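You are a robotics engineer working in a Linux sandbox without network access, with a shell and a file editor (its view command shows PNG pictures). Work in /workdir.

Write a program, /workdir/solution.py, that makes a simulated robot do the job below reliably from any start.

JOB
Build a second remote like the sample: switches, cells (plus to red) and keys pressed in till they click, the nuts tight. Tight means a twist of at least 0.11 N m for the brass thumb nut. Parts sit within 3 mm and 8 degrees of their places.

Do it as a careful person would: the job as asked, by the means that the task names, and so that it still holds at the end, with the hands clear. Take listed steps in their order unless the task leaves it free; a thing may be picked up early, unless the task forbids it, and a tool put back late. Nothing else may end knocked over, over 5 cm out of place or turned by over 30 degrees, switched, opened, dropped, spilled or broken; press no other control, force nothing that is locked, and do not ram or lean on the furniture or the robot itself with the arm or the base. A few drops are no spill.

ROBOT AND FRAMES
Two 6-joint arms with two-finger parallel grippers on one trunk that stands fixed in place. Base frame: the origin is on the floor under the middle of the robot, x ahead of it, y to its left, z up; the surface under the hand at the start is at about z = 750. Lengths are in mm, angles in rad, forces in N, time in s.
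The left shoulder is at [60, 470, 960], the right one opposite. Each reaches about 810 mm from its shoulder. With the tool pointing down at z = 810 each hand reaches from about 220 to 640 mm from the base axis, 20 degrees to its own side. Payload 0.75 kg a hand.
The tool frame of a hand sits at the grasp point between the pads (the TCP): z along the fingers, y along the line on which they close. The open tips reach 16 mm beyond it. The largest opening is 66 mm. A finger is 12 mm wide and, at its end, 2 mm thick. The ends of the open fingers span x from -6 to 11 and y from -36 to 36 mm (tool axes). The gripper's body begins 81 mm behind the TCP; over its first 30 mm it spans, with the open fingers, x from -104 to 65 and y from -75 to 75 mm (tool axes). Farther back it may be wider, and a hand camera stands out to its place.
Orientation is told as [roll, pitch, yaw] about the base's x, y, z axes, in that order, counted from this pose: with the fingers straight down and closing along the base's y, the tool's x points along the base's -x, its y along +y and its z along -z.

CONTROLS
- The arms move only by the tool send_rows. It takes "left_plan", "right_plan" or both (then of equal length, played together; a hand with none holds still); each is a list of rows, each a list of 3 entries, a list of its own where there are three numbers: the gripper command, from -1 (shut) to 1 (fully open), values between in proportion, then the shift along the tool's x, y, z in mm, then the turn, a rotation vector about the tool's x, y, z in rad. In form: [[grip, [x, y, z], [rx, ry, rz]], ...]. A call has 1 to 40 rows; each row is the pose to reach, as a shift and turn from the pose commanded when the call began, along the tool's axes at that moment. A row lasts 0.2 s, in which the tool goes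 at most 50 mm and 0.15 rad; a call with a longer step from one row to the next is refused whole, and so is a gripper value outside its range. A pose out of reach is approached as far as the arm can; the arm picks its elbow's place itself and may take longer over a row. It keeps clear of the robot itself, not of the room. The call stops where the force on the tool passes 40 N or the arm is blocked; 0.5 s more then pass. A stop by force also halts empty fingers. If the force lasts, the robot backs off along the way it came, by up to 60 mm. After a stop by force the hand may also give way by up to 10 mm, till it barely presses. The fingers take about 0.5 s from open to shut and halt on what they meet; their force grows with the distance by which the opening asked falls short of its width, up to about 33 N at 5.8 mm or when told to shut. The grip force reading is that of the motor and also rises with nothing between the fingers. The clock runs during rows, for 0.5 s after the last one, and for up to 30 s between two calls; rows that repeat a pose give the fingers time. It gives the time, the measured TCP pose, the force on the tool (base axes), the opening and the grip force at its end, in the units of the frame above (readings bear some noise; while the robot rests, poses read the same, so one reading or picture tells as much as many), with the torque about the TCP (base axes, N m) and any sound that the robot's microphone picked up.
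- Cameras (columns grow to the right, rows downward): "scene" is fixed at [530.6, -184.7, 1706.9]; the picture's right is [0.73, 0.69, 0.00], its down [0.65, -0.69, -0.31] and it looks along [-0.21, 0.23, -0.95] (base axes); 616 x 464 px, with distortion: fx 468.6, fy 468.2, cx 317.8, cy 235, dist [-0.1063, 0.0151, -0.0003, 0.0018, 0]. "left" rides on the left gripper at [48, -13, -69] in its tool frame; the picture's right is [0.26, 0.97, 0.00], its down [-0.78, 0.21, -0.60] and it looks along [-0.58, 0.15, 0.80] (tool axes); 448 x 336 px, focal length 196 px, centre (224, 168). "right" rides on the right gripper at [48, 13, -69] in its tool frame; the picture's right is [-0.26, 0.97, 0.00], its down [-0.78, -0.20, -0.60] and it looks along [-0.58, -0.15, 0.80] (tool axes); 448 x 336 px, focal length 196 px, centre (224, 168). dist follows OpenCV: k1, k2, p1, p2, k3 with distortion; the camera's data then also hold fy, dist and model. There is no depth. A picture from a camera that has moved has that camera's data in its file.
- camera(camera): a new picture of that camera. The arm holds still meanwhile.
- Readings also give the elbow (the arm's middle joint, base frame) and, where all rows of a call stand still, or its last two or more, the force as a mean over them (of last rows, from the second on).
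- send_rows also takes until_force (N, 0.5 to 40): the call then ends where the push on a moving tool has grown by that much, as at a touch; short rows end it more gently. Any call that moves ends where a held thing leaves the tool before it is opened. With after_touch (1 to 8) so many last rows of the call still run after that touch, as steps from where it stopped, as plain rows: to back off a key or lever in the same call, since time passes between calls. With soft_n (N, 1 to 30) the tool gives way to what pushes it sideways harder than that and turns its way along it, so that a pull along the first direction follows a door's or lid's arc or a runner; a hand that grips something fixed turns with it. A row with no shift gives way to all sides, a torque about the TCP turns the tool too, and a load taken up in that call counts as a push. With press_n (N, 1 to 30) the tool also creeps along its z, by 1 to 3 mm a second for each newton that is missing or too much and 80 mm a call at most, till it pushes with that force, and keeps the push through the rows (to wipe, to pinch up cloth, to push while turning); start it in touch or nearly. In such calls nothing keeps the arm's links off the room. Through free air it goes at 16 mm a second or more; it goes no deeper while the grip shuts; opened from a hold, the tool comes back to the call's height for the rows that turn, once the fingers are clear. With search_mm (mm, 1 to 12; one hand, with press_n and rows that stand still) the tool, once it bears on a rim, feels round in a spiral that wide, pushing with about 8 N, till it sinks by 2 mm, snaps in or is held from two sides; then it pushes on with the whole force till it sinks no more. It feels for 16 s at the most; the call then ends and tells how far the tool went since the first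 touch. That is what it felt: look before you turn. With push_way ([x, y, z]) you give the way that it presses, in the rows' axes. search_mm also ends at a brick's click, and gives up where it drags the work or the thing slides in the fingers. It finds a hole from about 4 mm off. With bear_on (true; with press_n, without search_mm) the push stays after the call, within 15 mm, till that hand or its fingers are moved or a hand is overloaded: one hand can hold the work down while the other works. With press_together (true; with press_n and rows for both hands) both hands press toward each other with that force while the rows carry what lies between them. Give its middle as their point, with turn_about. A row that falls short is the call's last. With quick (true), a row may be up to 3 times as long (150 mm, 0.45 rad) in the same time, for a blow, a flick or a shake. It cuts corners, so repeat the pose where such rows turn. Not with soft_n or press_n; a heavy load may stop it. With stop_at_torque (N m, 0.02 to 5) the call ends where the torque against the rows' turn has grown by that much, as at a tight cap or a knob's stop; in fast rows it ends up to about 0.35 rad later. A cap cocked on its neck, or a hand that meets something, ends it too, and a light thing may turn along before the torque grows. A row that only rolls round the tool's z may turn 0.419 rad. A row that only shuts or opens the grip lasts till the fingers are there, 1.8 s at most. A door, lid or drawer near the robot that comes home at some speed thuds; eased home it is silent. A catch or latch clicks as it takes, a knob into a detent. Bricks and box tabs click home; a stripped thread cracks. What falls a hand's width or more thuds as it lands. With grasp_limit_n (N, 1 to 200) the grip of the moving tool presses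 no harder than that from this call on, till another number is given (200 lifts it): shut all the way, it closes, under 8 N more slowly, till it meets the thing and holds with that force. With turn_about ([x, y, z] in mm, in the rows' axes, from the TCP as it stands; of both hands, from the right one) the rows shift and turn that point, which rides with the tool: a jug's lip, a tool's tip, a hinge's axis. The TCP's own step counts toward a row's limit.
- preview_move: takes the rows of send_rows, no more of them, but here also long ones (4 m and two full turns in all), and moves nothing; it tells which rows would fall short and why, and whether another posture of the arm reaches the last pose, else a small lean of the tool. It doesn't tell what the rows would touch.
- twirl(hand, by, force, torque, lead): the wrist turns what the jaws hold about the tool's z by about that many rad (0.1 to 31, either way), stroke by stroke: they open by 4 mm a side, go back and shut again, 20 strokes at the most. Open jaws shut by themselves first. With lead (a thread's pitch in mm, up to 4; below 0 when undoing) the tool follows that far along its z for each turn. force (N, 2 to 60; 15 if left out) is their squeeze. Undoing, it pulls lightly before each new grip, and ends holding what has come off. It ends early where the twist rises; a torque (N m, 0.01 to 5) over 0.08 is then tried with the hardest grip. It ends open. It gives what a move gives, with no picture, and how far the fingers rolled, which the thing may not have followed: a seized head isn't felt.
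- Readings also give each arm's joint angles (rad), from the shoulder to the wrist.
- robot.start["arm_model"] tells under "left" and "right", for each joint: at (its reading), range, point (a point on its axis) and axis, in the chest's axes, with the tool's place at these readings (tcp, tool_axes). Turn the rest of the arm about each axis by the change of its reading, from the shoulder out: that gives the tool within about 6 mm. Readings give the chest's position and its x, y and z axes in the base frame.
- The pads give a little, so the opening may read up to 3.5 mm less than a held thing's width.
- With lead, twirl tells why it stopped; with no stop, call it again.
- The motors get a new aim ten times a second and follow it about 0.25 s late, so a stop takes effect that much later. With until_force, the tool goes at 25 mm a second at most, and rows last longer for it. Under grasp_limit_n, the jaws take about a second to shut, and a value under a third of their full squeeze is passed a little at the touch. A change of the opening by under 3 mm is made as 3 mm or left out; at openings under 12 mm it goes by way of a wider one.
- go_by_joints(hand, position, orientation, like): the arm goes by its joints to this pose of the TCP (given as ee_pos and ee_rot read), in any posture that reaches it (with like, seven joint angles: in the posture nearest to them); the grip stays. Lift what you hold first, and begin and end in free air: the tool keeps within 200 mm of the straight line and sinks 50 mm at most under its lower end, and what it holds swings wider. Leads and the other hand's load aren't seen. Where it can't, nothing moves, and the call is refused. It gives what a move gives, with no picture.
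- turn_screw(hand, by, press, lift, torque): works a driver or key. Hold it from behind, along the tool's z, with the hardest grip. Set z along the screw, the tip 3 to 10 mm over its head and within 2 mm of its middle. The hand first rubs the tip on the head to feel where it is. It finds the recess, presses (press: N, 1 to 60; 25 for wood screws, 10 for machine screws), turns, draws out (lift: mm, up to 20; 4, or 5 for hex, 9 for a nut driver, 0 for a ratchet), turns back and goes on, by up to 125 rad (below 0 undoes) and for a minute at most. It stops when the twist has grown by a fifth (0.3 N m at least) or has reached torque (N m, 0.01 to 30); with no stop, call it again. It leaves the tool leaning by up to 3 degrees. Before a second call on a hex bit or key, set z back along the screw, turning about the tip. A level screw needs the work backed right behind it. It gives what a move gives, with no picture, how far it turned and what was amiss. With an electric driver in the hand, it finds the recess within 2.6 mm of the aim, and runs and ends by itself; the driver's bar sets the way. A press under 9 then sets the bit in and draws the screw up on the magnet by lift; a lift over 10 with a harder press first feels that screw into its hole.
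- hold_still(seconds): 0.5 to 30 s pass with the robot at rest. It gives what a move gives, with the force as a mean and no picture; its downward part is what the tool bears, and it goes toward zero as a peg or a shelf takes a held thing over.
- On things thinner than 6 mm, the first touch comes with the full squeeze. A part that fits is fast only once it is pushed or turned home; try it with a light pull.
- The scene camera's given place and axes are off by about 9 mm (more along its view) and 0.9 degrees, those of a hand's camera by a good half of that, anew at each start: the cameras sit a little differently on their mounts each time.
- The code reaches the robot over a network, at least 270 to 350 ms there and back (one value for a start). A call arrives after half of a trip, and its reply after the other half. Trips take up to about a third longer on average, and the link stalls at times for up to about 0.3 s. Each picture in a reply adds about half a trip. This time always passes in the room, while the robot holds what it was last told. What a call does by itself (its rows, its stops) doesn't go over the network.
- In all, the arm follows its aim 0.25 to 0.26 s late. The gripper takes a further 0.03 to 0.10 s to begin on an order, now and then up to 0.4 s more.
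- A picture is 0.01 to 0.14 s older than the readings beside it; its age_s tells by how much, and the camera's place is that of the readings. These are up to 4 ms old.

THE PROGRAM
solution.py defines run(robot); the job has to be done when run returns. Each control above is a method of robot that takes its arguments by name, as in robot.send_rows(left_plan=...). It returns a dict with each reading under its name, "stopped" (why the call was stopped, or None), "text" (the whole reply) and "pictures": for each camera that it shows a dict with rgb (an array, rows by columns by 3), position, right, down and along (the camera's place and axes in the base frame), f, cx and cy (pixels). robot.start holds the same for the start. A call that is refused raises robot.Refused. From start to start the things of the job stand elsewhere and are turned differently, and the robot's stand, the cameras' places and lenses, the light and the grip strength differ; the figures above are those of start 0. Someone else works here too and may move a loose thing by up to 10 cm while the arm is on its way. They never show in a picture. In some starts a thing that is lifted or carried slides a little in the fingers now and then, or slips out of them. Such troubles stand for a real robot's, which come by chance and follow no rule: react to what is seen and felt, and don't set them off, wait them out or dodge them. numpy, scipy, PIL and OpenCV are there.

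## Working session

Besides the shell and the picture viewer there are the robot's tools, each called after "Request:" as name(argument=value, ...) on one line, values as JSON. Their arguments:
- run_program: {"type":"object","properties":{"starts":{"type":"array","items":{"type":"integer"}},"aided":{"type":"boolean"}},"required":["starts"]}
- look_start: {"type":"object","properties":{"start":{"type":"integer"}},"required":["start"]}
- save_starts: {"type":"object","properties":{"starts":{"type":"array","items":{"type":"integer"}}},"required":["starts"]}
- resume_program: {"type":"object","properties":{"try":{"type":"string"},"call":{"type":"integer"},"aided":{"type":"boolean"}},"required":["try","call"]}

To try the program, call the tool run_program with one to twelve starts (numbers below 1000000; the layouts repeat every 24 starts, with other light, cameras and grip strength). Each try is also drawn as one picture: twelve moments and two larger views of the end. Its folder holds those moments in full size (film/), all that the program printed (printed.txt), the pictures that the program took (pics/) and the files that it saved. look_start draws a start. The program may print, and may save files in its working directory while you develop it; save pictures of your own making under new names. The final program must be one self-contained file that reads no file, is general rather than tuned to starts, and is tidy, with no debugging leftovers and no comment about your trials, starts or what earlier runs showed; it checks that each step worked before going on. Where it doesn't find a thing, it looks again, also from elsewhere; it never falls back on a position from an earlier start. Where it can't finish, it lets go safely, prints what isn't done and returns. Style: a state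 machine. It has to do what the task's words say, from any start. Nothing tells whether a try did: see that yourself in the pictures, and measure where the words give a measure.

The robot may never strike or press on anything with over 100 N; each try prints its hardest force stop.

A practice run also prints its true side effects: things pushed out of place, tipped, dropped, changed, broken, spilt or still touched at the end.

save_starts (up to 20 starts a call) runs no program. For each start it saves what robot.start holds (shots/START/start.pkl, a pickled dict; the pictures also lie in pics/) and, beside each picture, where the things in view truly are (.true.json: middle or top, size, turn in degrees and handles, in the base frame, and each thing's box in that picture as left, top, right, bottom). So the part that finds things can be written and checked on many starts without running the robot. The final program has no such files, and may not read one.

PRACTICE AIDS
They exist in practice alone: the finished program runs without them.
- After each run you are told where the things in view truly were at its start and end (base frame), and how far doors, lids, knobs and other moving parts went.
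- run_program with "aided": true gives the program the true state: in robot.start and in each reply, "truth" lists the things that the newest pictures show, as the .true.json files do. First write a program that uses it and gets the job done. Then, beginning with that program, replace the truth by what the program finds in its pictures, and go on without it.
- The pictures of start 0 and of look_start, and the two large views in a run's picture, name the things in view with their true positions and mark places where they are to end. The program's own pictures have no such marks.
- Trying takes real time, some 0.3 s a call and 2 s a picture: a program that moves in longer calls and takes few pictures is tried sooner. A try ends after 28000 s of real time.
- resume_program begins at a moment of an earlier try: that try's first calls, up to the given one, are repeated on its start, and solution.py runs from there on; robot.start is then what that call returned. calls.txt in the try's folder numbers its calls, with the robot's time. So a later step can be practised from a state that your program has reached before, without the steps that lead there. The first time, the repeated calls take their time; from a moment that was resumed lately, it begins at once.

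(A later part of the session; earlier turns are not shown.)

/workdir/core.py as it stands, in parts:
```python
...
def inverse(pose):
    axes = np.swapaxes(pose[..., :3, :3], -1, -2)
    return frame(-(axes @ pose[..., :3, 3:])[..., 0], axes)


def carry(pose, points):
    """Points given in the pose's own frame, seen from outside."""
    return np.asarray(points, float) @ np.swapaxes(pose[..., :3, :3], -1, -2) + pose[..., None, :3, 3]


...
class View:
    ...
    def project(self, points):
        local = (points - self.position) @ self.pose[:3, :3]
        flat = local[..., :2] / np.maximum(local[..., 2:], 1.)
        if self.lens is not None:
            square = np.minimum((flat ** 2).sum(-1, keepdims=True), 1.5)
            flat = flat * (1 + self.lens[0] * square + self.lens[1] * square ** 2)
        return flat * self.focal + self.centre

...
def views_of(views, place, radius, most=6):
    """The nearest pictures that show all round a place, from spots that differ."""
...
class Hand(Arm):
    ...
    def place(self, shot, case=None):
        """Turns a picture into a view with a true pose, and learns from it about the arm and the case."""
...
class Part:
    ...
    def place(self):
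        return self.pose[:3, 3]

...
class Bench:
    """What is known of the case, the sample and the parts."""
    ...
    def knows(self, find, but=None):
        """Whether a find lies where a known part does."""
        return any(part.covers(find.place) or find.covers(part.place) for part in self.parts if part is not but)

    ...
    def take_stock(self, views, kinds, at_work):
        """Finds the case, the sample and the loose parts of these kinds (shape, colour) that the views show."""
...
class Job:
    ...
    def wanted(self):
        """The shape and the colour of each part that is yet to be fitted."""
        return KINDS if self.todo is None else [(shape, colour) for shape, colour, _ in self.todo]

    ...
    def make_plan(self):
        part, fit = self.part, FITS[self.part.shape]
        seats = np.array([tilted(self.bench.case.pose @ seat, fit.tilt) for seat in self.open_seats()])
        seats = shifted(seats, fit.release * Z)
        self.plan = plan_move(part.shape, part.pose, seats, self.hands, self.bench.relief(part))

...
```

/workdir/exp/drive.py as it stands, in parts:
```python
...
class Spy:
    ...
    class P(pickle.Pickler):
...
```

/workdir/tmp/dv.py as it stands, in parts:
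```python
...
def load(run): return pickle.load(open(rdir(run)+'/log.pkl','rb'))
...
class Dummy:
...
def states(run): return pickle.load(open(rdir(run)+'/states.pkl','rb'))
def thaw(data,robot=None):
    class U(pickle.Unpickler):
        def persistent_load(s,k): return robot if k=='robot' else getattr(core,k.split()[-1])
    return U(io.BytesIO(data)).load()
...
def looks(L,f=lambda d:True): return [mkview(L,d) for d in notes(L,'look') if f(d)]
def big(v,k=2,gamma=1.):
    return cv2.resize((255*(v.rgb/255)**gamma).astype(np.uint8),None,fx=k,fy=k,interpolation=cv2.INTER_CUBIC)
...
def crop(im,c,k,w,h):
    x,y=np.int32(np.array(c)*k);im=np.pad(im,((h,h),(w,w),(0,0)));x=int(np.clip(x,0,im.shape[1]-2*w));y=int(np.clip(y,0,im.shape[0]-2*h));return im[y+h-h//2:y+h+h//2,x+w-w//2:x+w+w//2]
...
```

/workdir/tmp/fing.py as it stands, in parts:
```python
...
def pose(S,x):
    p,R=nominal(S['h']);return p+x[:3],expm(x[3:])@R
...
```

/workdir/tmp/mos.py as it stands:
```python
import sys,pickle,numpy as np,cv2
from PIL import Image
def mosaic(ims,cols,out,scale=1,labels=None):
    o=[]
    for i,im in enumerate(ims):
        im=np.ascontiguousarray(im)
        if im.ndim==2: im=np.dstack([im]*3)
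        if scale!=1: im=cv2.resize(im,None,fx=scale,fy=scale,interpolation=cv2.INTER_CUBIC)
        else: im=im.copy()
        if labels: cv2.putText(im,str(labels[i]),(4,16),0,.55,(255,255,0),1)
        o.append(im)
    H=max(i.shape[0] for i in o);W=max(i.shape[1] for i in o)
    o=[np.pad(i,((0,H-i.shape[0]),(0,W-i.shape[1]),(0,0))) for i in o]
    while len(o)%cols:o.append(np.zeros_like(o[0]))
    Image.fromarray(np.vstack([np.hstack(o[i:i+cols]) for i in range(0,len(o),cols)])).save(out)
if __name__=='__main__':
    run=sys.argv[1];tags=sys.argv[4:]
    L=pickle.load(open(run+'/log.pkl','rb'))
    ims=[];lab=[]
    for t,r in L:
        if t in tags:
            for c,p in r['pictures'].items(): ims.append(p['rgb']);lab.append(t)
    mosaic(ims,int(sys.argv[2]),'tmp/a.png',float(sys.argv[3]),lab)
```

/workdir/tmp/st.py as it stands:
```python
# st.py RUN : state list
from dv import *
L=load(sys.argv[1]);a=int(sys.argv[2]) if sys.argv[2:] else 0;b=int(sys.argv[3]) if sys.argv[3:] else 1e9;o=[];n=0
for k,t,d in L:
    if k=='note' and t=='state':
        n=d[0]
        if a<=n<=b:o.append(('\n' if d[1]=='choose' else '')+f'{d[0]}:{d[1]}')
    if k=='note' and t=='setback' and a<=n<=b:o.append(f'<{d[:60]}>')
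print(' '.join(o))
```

Request:
run_program(starts=[2422,1205,307,1021,2401,2410])

```text
start 2422: the program ran to its end; ended at 847 s after 402 calls; force stops 0; side effects: none; picture: runs/037_start2422/film.png
truly, at the start (base frame, mm): clear key plate middle [484.0, -170.0, 770.0], turned -90.0 degrees; key switch middle [350.0, 145.0, 764.0], turned -121.0 degrees; key switch middle [333.0, -23.0, 764.0], turned 82.0 degrees; key switch middle [327.0, 100.0, 764.0], turned 134.0 degrees; key switch middle [555.0, 206.0, 755.0], turned 176.0 degrees; key switch middle [454.0, 219.0, 764.0], turned 87.0 degrees; key switch middle [331.0, 52.0, 764.0], turned -172.0 degrees; key switch middle [303.0, 250.0, 759.0], turned 177.0 degrees; key switch middle [522.0, 277.0, 764.0], turned -22.0 degrees; orange cell middle [489.0, -315.0, 766.0], turned -90.0 degrees; orange cell middle [441.0, -315.0, 766.0], turned -90.0 degrees; brass thumb nut middle [526.0, -389.0, 760.0], turned 10.0 degrees; brass thumb nut middle [483.0, -382.0, 757.0], turned 47.0 degrees; blue rocker key middle [322.0, -248.0, 768.0], turned 37.0 degrees; red rocker key middle [372.0, -280.0, 768.0], turned -171.0 degrees; green rocker key middle [391.0, -215.0, 768.0], turned 152.0 degrees
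truly, at the end (base frame, mm): clear key plate middle [440.0, 43.0, 790.0], turned -91.0 degrees; key switch middle [351.0, 145.0, 764.0], turned -124.0 degrees; key switch middle [333.0, -22.0, 764.0], turned 83.0 degrees; key switch middle [328.0, 100.0, 764.0], turned -172.0 degrees; key switch middle [555.0, 206.0, 755.0], turned 176.0 degrees; key switch middle [454.0, 219.0, 764.0], turned 89.0 degrees; key switch middle [331.0, 52.0, 764.0], turned -173.0 degrees; key switch middle [303.0, 250.0, 759.0], turned 177.0 degrees; key switch middle [522.0, 277.0, 764.0], turned -22.0 degrees; orange cell middle [489.0, -315.0, 766.0], turned -90.0 degrees; orange cell middle [441.0, -315.0, 766.0], turned -90.0 degrees; brass thumb nut middle [526.0, -389.0, 760.0], turned 10.0 degrees; brass thumb nut middle [439.0, -33.0, 800.0], turned 165.0 degrees; blue rocker key middle [322.0, -248.0, 768.0], turned 37.0 degrees; red rocker key middle [372.0, -280.0, 768.0], turned -171.0 degrees; green rocker key middle [391.0, -215.0, 768.0], turned 152.0 degrees
[150] aim: the nut has slid too far in the fingers
dropping toward [-4.82 -6.39  0.  ]
[189] grip_nut: the fingers missed the part

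start 1205: the program ran to its end; ended at 815 s after 429 calls; force stops 0; side effects: none; picture: runs/037_start1205/film.png
truly, at the start (base frame, mm): clear key plate middle [434.0, -120.0, 770.0], turned -90.0 degrees; key switch middle [420.0, 288.0, 764.0], turned 9.0 degrees; key switch middle [477.0, 195.0, 764.0], turned 9.0 degrees; key switch middle [274.0, 339.0, 764.0], turned 95.0 degrees; key switch middle [268.0, 63.0, 764.0], turned -179.0 degrees; key switch middle [309.0, -24.0, 764.0], turned 107.0 degrees; key switch middle [273.0, 228.0, 764.0], turned 152.0 degrees; key switch middle [354.0, 275.0, 764.0], turned 168.0 degrees; key switch middle [284.0, 178.0, 764.0], turned 134.0 degrees; orange cell middle [439.0, -265.0, 766.0], turned -90.0 degrees; orange cell middle [391.0, -265.0, 766.0], turned -90.0 degrees; brass thumb nut middle [491.0, -65.0, 757.0], turned 39.0 degrees; brass thumb nut middle [288.0, -276.0, 766.0], turned 151.0 degrees; blue rocker key middle [329.0, -306.0, 768.0], turned -163.0 degrees; red rocker key middle [279.0, -138.0, 768.0], turned -154.0 degrees; green rocker key middle [282.0, -188.0, 768.0], turned -80.0 degrees
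truly, at the end (base frame, mm): clear key plate middle [400.0, 99.0, 790.0], turned -91.0 degrees; key switch middle [421.0, 288.0, 764.0], turned 10.0 degrees; key switch middle [477.0, 195.0, 764.0], turned 9.0 degrees; key switch middle [275.0, 339.0, 764.0], turned 80.0 degrees; key switch middle [309.0, -24.0, 764.0], turned 102.0 degrees; key switch middle [274.0, 228.0, 764.0], turned 152.0 degrees; key switch middle [354.0, 275.0, 764.0], turned 167.0 degrees; key switch middle [285.0, 178.0, 764.0], turned 132.0 degrees; orange cell middle [439.0, -265.0, 766.0], turned -90.0 degrees; orange cell middle [391.0, -265.0, 766.0], turned -90.0 degrees; brass thumb nut middle [367.0, 24.0, 778.0], turned -11.0 degrees; brass thumb nut middle [398.0, 23.0, 800.0], turned -132.0 degrees; blue rocker key middle [329.0, -306.0, 768.0], turned -163.0 degrees; red rocker key middle [279.0, -138.0, 768.0], turned -154.0 degrees; green rocker key middle [282.0, -188.0, 768.0], turned -80.0 degrees; black rocker key middle [358.0, -67.0, 768.0], turned -123.0 degrees
dropping toward [-7.59  2.53  0.  ]
[162] grip_nut: the fingers missed the part

start 307: the program ran to its end; ended at 853 s after 460 calls; force stops 0; side effects: none; picture: runs/037_start307/film.png
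truly, at the start (base frame, mm): clear key plate middle [434.0, -170.0, 770.0], turned -90.0 degrees; key switch middle [288.0, -61.0, 764.0], turned -169.0 degrees; key switch middle [487.0, 277.0, 761.0], turned 0.0 degrees; key switch middle [294.0, 95.0, 764.0], turned -141.0 degrees; key switch middle [450.0, 168.0, 764.0], turned 51.0 degrees; key switch middle [278.0, 191.0, 764.0], turned 52.0 degrees; key switch middle [346.0, 176.0, 764.0], turned 9.0 degrees; key switch middle [287.0, 7.0, 764.0], turned -105.0 degrees; key switch middle [273.0, 330.0, 764.0], turned 175.0 degrees; orange cell middle [439.0, -315.0, 766.0], turned -90.0 degrees; orange cell middle [391.0, -315.0, 766.0], turned -90.0 degrees; brass thumb nut middle [262.0, -375.0, 760.0], turned -46.0 degrees; brass thumb nut middle [375.0, -382.0, 757.0], turned 178.0 degrees; blue rocker key middle [373.0, -196.0, 768.0], turned 1.0 degrees; red rocker key middle [275.0, -285.0, 768.0], turned -36.0 degrees; green rocker key middle [271.0, -175.0, 768.0], turned 16.0 degrees
truly, at the end (base frame, mm): clear key plate middle [400.0, 50.0, 790.0], turned -92.0 degrees; key switch middle [288.0, -60.0, 764.0], turned -170.0 degrees; key switch middle [490.0, 277.0, 760.0], turned 0.0 degrees; key switch middle [294.0, 95.0, 764.0], turned -142.0 degrees; key switch middle [450.0, 169.0, 764.0], turned 52.0 degrees; key switch middle [278.0, 191.0, 764.0], turned 52.0 degrees; key switch middle [346.0, 176.0, 764.0], turned 10.0 degrees; key switch middle [287.0, 7.0, 764.0], turned -106.0 degrees; key switch middle [273.0, 330.0, 764.0], turned 175.0 degrees; orange cell middle [439.0, -315.0, 766.0], turned -90.0 degrees; orange cell middle [391.0, -315.0, 766.0], turned -90.0 degrees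; brass thumb nut middle [398.0, -28.0, 800.0], turned -30.0 degrees; brass thumb nut middle [375.0, -382.0, 757.0], turned 178.0 degrees; blue rocker key middle [373.0, -196.0, 768.0], turned 1.0 degrees; red rocker key middle [275.0, -285.0, 768.0], turned -36.0 degrees; green rocker key middle [271.0, -175.0, 768.0], turned 16.0 degrees
dropping toward [ 6.73 -4.33  0.  ]
[168] grip_nut: the fingers missed the part

start 1021: the program ran to its end; ended at 946 s after 499 calls; force stops 0; side effects: none; picture: runs/037_start1021/film.png
truly, at the start (base frame, mm): clear key plate middle [434.0, -70.0, 770.0], turned -90.0 degrees; key switch middle [483.0, 307.0, 763.0], turned 0.0 degrees; key switch middle [276.0, 133.0, 764.0], turned -179.0 degrees; key switch middle [428.0, 325.0, 764.0], turned -73.0 degrees; key switch middle [276.0, 388.0, 764.0], turned -163.0 degrees; key switch middle [291.0, 426.0, 764.0], turned 82.0 degrees; key switch middle [491.0, 213.0, 760.0], turned 0.0 degrees; key switch middle [300.0, 331.0, 764.0], turned -12.0 degrees; key switch middle [498.0, 99.0, 755.0], turned -100.0 degrees; orange cell middle [439.0, -215.0, 766.0], turned -90.0 degrees; orange cell middle [391.0, -215.0, 766.0], turned -90.0 degrees; brass thumb nut middle [474.0, -282.0, 757.0], turned -178.0 degrees; brass thumb nut middle [499.0, -20.0, 760.0], turned 90.0 degrees; blue rocker key middle [315.0, -265.0, 768.0], turned -87.0 degrees; red rocker key middle [499.0, 173.0, 758.0], turned -59.0 degrees; green rocker key middle [336.0, -130.0, 768.0], turned -90.0 degrees
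truly, at the end (base frame, mm): clear key plate middle [399.0, 151.0, 790.0], turned -92.0 degrees; key switch middle [486.0, 307.0, 761.0], turned 0.0 degrees; key switch middle [276.0, 133.0, 764.0], turned -179.0 degrees; key switch middle [428.0, 325.0, 764.0], turned -74.0 degrees; key switch middle [276.0, 388.0, 764.0], turned -163.0 degrees; key switch middle [291.0, 426.0, 764.0], turned 83.0 degrees; key switch middle [493.0, 213.0, 760.0], turned 0.0 degrees; key switch middle [300.0, 331.0, 764.0], turned -12.0 degrees; key switch middle [498.0, 99.0, 755.0], turned -100.0 degrees; orange cell middle [439.0, -215.0, 766.0], turned -90.0 degrees; orange cell middle [391.0, -215.0, 766.0], turned -90.0 degrees; brass thumb nut middle [474.0, -282.0, 757.0], turned -178.0 degrees; brass thumb nut middle [397.0, 75.0, 800.0], turned 51.0 degrees; blue rocker key middle [315.0, -265.0, 768.0], turned -87.0 degrees; red rocker key middle [499.0, 173.0, 758.0], turned -59.0 degrees; green rocker key middle [336.0, -130.0, 768.0], turned -90.0 degrees
dropping toward [ 7.46 -2.9   0.  ]
[185] grip_nut: the fingers missed the part

start 2401: the program ran to its end; ended at 963 s after 544 calls; force stops 0; side effects: rm switch0 on the floor; picture: runs/037_start2401/film.png
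truly, at the start (base frame, mm): clear key plate middle [384.0, -120.0, 770.0], turned -90.0 degrees; key switch middle [211.0, -32.0, 761.0], turned -180.0 degrees; key switch middle [224.0, 231.0, 764.0], turned -172.0 degrees; key switch middle [224.0, 341.0, 764.0], turned 146.0 degrees; key switch middle [296.0, -43.0, 764.0], turned 30.0 degrees; key switch middle [282.0, 266.0, 764.0], turned 139.0 degrees; key switch middle [401.0, 234.0, 764.0], turned -95.0 degrees; key switch middle [248.0, 97.0, 764.0], turned -148.0 degrees; key switch middle [245.0, 182.0, 764.0], turned -143.0 degrees; orange cell middle [389.0, -265.0, 766.0], turned -90.0 degrees; orange cell middle [341.0, -265.0, 766.0], turned -90.0 degrees; brass thumb nut middle [221.0, -293.0, 766.0], turned 106.0 degrees; brass thumb nut middle [289.0, -232.0, 766.0], turned -167.0 degrees; blue rocker key middle [256.0, -112.0, 768.0], turned -145.0 degrees; red rocker key middle [229.0, 48.0, 768.0], turned -48.0 degrees; green rocker key middle [439.0, -285.0, 759.0], turned -176.0 degrees
truly, at the end (base frame, mm): clear key plate middle [348.0, 102.0, 790.0], turned -91.0 degrees; key switch middle [224.0, 231.0, 764.0], turned -173.0 degrees; key switch middle [224.0, 340.0, 764.0], turned 146.0 degrees; key switch middle [296.0, -43.0, 764.0], turned 31.0 degrees; key switch middle [282.0, 265.0, 764.0], turned 138.0 degrees; key switch middle [248.0, 97.0, 764.0], turned -149.0 degrees; key switch middle [244.0, 182.0, 764.0], turned -144.0 degrees; orange cell middle [388.0, -265.0, 766.0], turned -90.0 degrees; orange cell middle [340.0, -265.0, 766.0], turned -90.0 degrees; brass thumb nut middle [221.0, -293.0, 766.0], turned 106.0 degrees; brass thumb nut middle [348.0,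 24.0, 800.0], turned -55.0 degrees; blue rocker key middle [256.0, -112.0, 768.0], turned -145.0 degrees; red rocker key middle [229.0, 48.0, 768.0], turned -48.0 degrees; green rocker key middle [439.0, -285.0, 759.0], turned -176.0 degrees; black rocker key middle [249.0, -171.0, 768.0], turned 93.0 degrees; remote case middle [333.0, 102.0, 781.0], turned -91.0 degrees
dropping toward [-3.1  -7.38  0.  ]
[142] grip_nut: the fingers missed the part
[224] insert: the nut does not go in

start 2410: the program ran to its end; ended at 812 s after 405 calls; force stops 0; side effects: none; picture: runs/037_start2410/film.png
truly, at the start (base frame, mm): clear key plate middle [534.0, -120.0, 770.0], turned -90.0 degrees; key switch middle [370.0, 380.0, 764.0], turned -160.0 degrees; key switch middle [492.0, 301.0, 764.0], turned -97.0 degrees; key switch middle [577.0, 132.0, 764.0], turned 21.0 degrees; key switch middle [409.0, 200.0, 764.0], turned -178.0 degrees; key switch middle [374.0, 98.0, 764.0], turned 179.0 degrees; key switch middle [351.0, 348.0, 755.0], turned -176.0 degrees; key switch middle [370.0, 256.0, 764.0], turned -176.0 degrees; key switch middle [433.0, 261.0, 764.0], turned -17.0 degrees; orange cell middle [539.0, -265.0, 766.0], turned -90.0 degrees; orange cell middle [491.0, -265.0, 766.0], turned -90.0 degrees; brass thumb nut middle [376.0, -247.0, 766.0], turned -96.0 degrees; brass thumb nut middle [524.0, -334.0, 757.0], turned -102.0 degrees; blue rocker key middle [420.0, -311.0, 768.0], turned -147.0 degrees; red rocker key middle [436.0, -36.0, 768.0], turned -90.0 degrees; green rocker key middle [374.0, 1.0, 768.0], turned -36.0 degrees
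truly, at the end (base frame, mm): clear key plate middle [490.0, 147.0, 790.0], turned -90.0 degrees; key switch middle [370.0, 379.0, 764.0], turned -160.0 degrees; key switch middle [577.0, 132.0, 764.0], turned 21.0 degrees; key switch middle [409.0, 200.0, 764.0], turned 180.0 degrees; key switch middle [374.0, 98.0, 764.0], turned 178.0 degrees; key switch middle [351.0, 348.0, 755.0], turned -176.0 degrees; key switch middle [370.0, 256.0, 764.0], turned -176.0 degrees; key switch middle [433.0, 261.0, 764.0], turned -16.0 degrees; orange cell middle [539.0, -265.0, 766.0], turned -90.0 degrees; orange cell middle [491.0, -265.0, 766.0], turned -90.0 degrees; brass thumb nut middle [459.0, 219.0, 778.0], turned -172.0 degrees; brass thumb nut middle [491.0, 224.0, 800.0], turned 113.0 degrees; blue rocker key middle [420.0, -311.0, 768.0], turned -147.0 degrees; red rocker key middle [436.0, -36.0, 768.0], turned -90.0 degrees; green rocker key middle [374.0, 1.0, 768.0], turned -36.0 degrees; black rocker key middle [602.0, 61.0, 758.0], turned 37.0 degrees
dropping toward [-6.04 -5.25  0.  ]
[176] grip_nut: the fingers missed the part
```

```bash
cd /workdir; for d in runs/036_*; do echo $d; python3 tmp/st.py $(basename $d) | tail -n +3 | sed 's/[0-9]*:turn_nut [0-9]*:swing_back//g' | cut -c1-900; done
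```

```text
runs/036_*Traceback (most recent call last):
  File "/workdir/tmp/st.py", line 3, in <module>
    L=load(sys.argv[1]);a=int(sys.argv[2]) if sys.argv[2:] else 0;b=int(sys.argv[3]) if sys.argv[3:] else 1e9;o=[];n=0
  File "/workdir/tmp/dv.py", line 8, in load
    def load(run): return pickle.load(open(rdir(run)+'/log.pkl','rb'))
                                           ~~~~^^^^^
  File "/workdir/tmp/dv.py", line 7, in rdir
    def rdir(run): return sorted(glob.glob(f'/workdir/runs/{run}*'))[0] if not glob.glob(f'/workdir/runs/{run}') else f'/workdir/runs/{run}'
                          ~~~~~~~~~~~~~~~~~~~~~~~~~~~~~~~~~~~~~~~~~~^^^
IndexError: list index out of range
```

```bash
cd /workdir/tmp; for d in 1205 2410 2401; do python3 st.py 037_start$d | tail -n +3 | sed 's/[0-9]*:turn_nut [0-9]*:swing_back//g' | cut -c1-700; done; cat > n8.py <<'E'
from dv import *
for r in ('1205','2410'):
    name='037_start'+r; S=states(name); L=load(name); n,s,d=S[-1]; j=thaw(d,Dummy(L))
    for p in j.bench.parts:
        if p.seat is None:
            j.part=p; j.make_plan()
            print(name,n,s,p.shape.name,carry(inverse(j.bench.case.pose),[p.place])[0],p.pose[:3,2],j.plan and (j.plan.hand.name,j.plan.width,j.plan.seat))
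E
python3 n8.py
```

```text
128:choose 128:inspect 132:take 142:bring 144:aim 147:insert 148:release 151:grip_nut <grip_nut: the fingers missed the part> 162:recover 164:survey 
180:choose 180:inspect 184:take 190:bring 192:aim 199:insert 201:release 204:grip_nut  223:grip_nut  239:grip_nut  254:grip_nut  269:grip_nut  313:grip_nut  376:grip_nut 381:turn_nut 422:tighten 429:record 
429:choose
113:choose 113:draw_case_near 
126:choose 127:inspect 131:take 137:put_down 145:inspect 149:take 160:bring 162:aim 165:insert 166:release 169:grip_nut <grip_nut: the fingers missed the part> 176:recover 178:survey 
192:choose 193:inspect 197:take 205:put_down 212:inspect 216:take 226:bring 228:aim 230:insert 232:release 235:grip_nut  251:grip_nut  265:grip_nut  279:grip_nut  293:grip_nut  307:grip_nut  351:grip_nut 355:turn_nut 391:tighten 405:record 
405:choose
112:choose 112:inspect 116:take 125:bring 127:aim 130:insert 131:release 134:grip_nut <grip_nut: the fingers missed the part> 142:recover 144:survey 
161:choose 162:inspect 166:take 172:put_down 179:inspect 183:take 191:put_down 198:inspect 202:take 208:bring 210:aim 214:insert 217:aim 221:insert <insert: the nut does not go in> 224:recover 226:set_aside 226:put_down 233:inspect 237:take 243:bring 245:aim 252:insert 254:release 257:grip_nut  274:grip_nut  289:grip_nut  306:grip_nut  367:grip_nut  427:grip_nut  488:grip_nut 493:turn_nut 535:tighten 544:record 
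544:choose
```

```bash
cd /workdir/tmp; cat > n9.py <<'E'
from dv import *
ims=[]
for r,tp in (('1205',(367,24,778)),('2410',(459,219,778))):
    name='037_start'+r; S=states(name); L=load(name)
    i=[k for k,s in enumerate(S) if s[1]=='survey'][-1]; j=thaw(S[i][2],Dummy(L)); a,b=S[i][0],S[i+1][0]
    V=looks(L,lambda d:a<=d['n']<=b and d['tag']=='survey')
    O={'1205':np.array([434-60,-120+220,759]),'2410':np.array([534-60,-120+220,759])}[r]; P=np.array(tp)-O
    print(name,len(V),'true',P,[(p.shape.name,p.place.round(),p.seat is not None) for p in j.bench.parts])
    cand=Bench.candidates
    def logged(s,*a):
        for p,sc in cand(s,*a):
            print('  cand',p.shape.name,p.place.round(1),p.pose[:3,2],round(sc,2),s.knows(p)); yield p,sc
    Bench.candidates=logged
    j.bench.take_stock(V,j.wanted(),None); Bench.candidates=cand
    print([(p.shape.name,p.place.round(),p.seat is not None) for p in j.bench.parts])
    for v in views_of(V,P,15)[:4]: ims.append(crop(big(v,4),v.project(P[None])[0],4,400,400))
mosaic(ims,4,'a.png')
E
python3 n9.py
```

```text
037_start1205 7 true [ -7 -76  19] [('nut', array([ -86., -376.,    7.]), False), ('nut', array([ 24., -78.,  53.]), False), ('plate', array([25., -1., 31.]), True)]
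[('nut', array([ -86., -376.,    7.]), False), ('plate', array([25., -1., 31.]), True)]
037_start2410 7 true [-15 119  19] [('nut', array([ 19., 122.,  53.]), False), ('nut', array([  50., -434.,   -2.]), False), ('plate', array([20., 46., 31.]), True)]
[('nut', array([  50., -434.,   -2.]), False), ('plate', array([21., 46., 31.]), True)]
```

View /workdir/tmp/a.png

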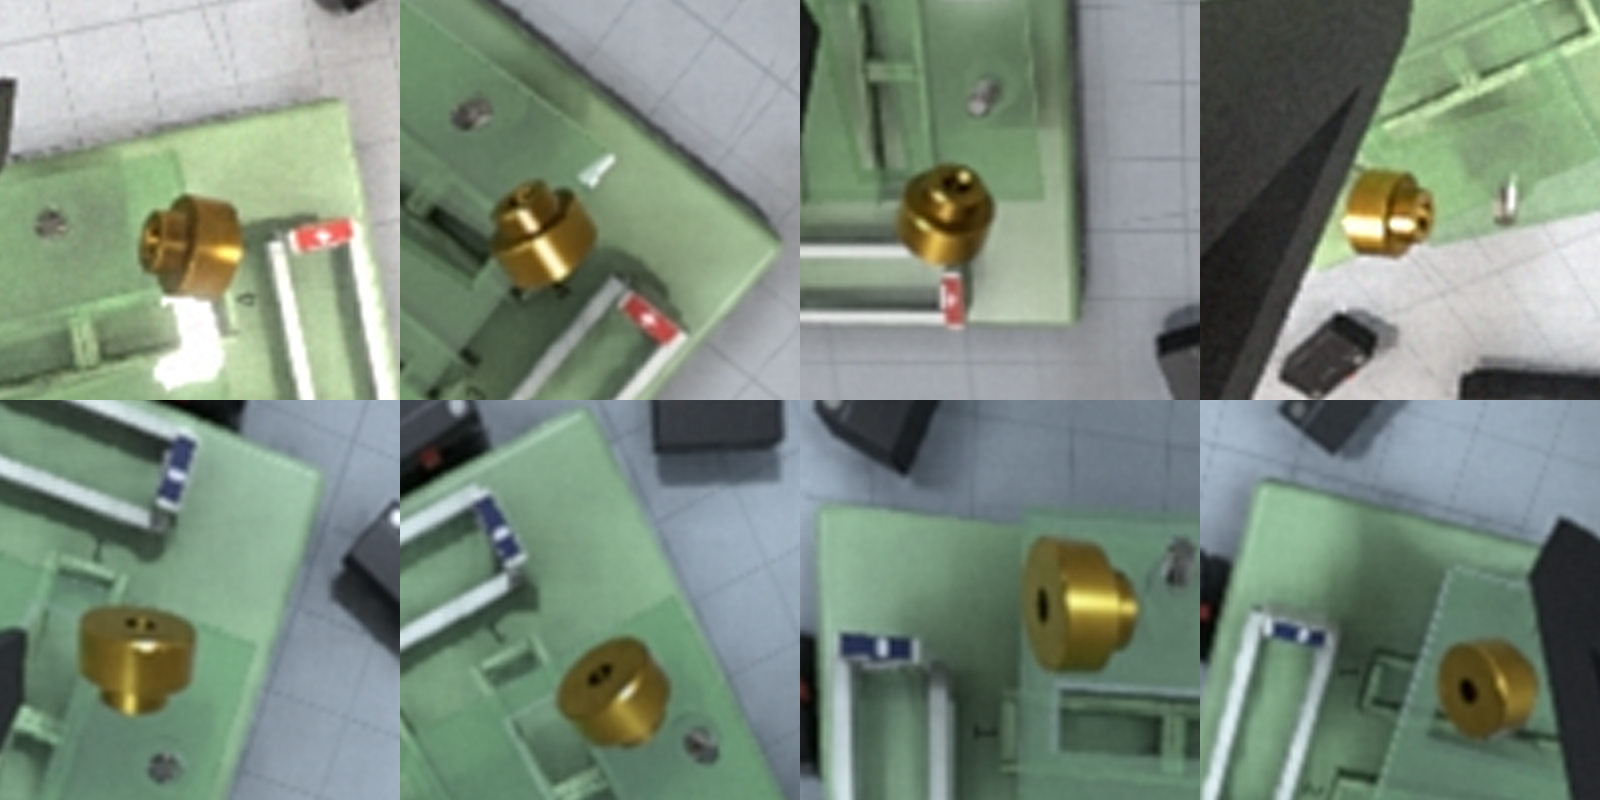

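```bash
cd /workdir && ls && cat build.py && wc -l src/*
```

```text
a.png
build.py
core.py
exp
lib0.py
pics
runs
shots
solution.py
src
start0
tmp
import glob,sys
parts=sorted(glob.glob('/workdir/src/[0-9]*.py'))
extra=[a for a in sys.argv[1:] if a.endswith('.py')]
src=''.join(open(p).read() for p in parts)
open('/workdir/core.py','w').write(src)
if extra or 'final' in sys.argv:
    open('/workdir/solution.py','w').write(src+''.join('\n\n'+open(e).read() for e in extra))
    93 src/10_base.py
   256 src/20_arm.py
   207 src/30_view.py
   215 src/40_board.py
   327 src/50_parts.py
   240 src/60_hand.py
   155 src/70_plan.py
   303 src/75_bench.py
   683 src/80_job.py
     4 src/90_run.py
  2483 total
```

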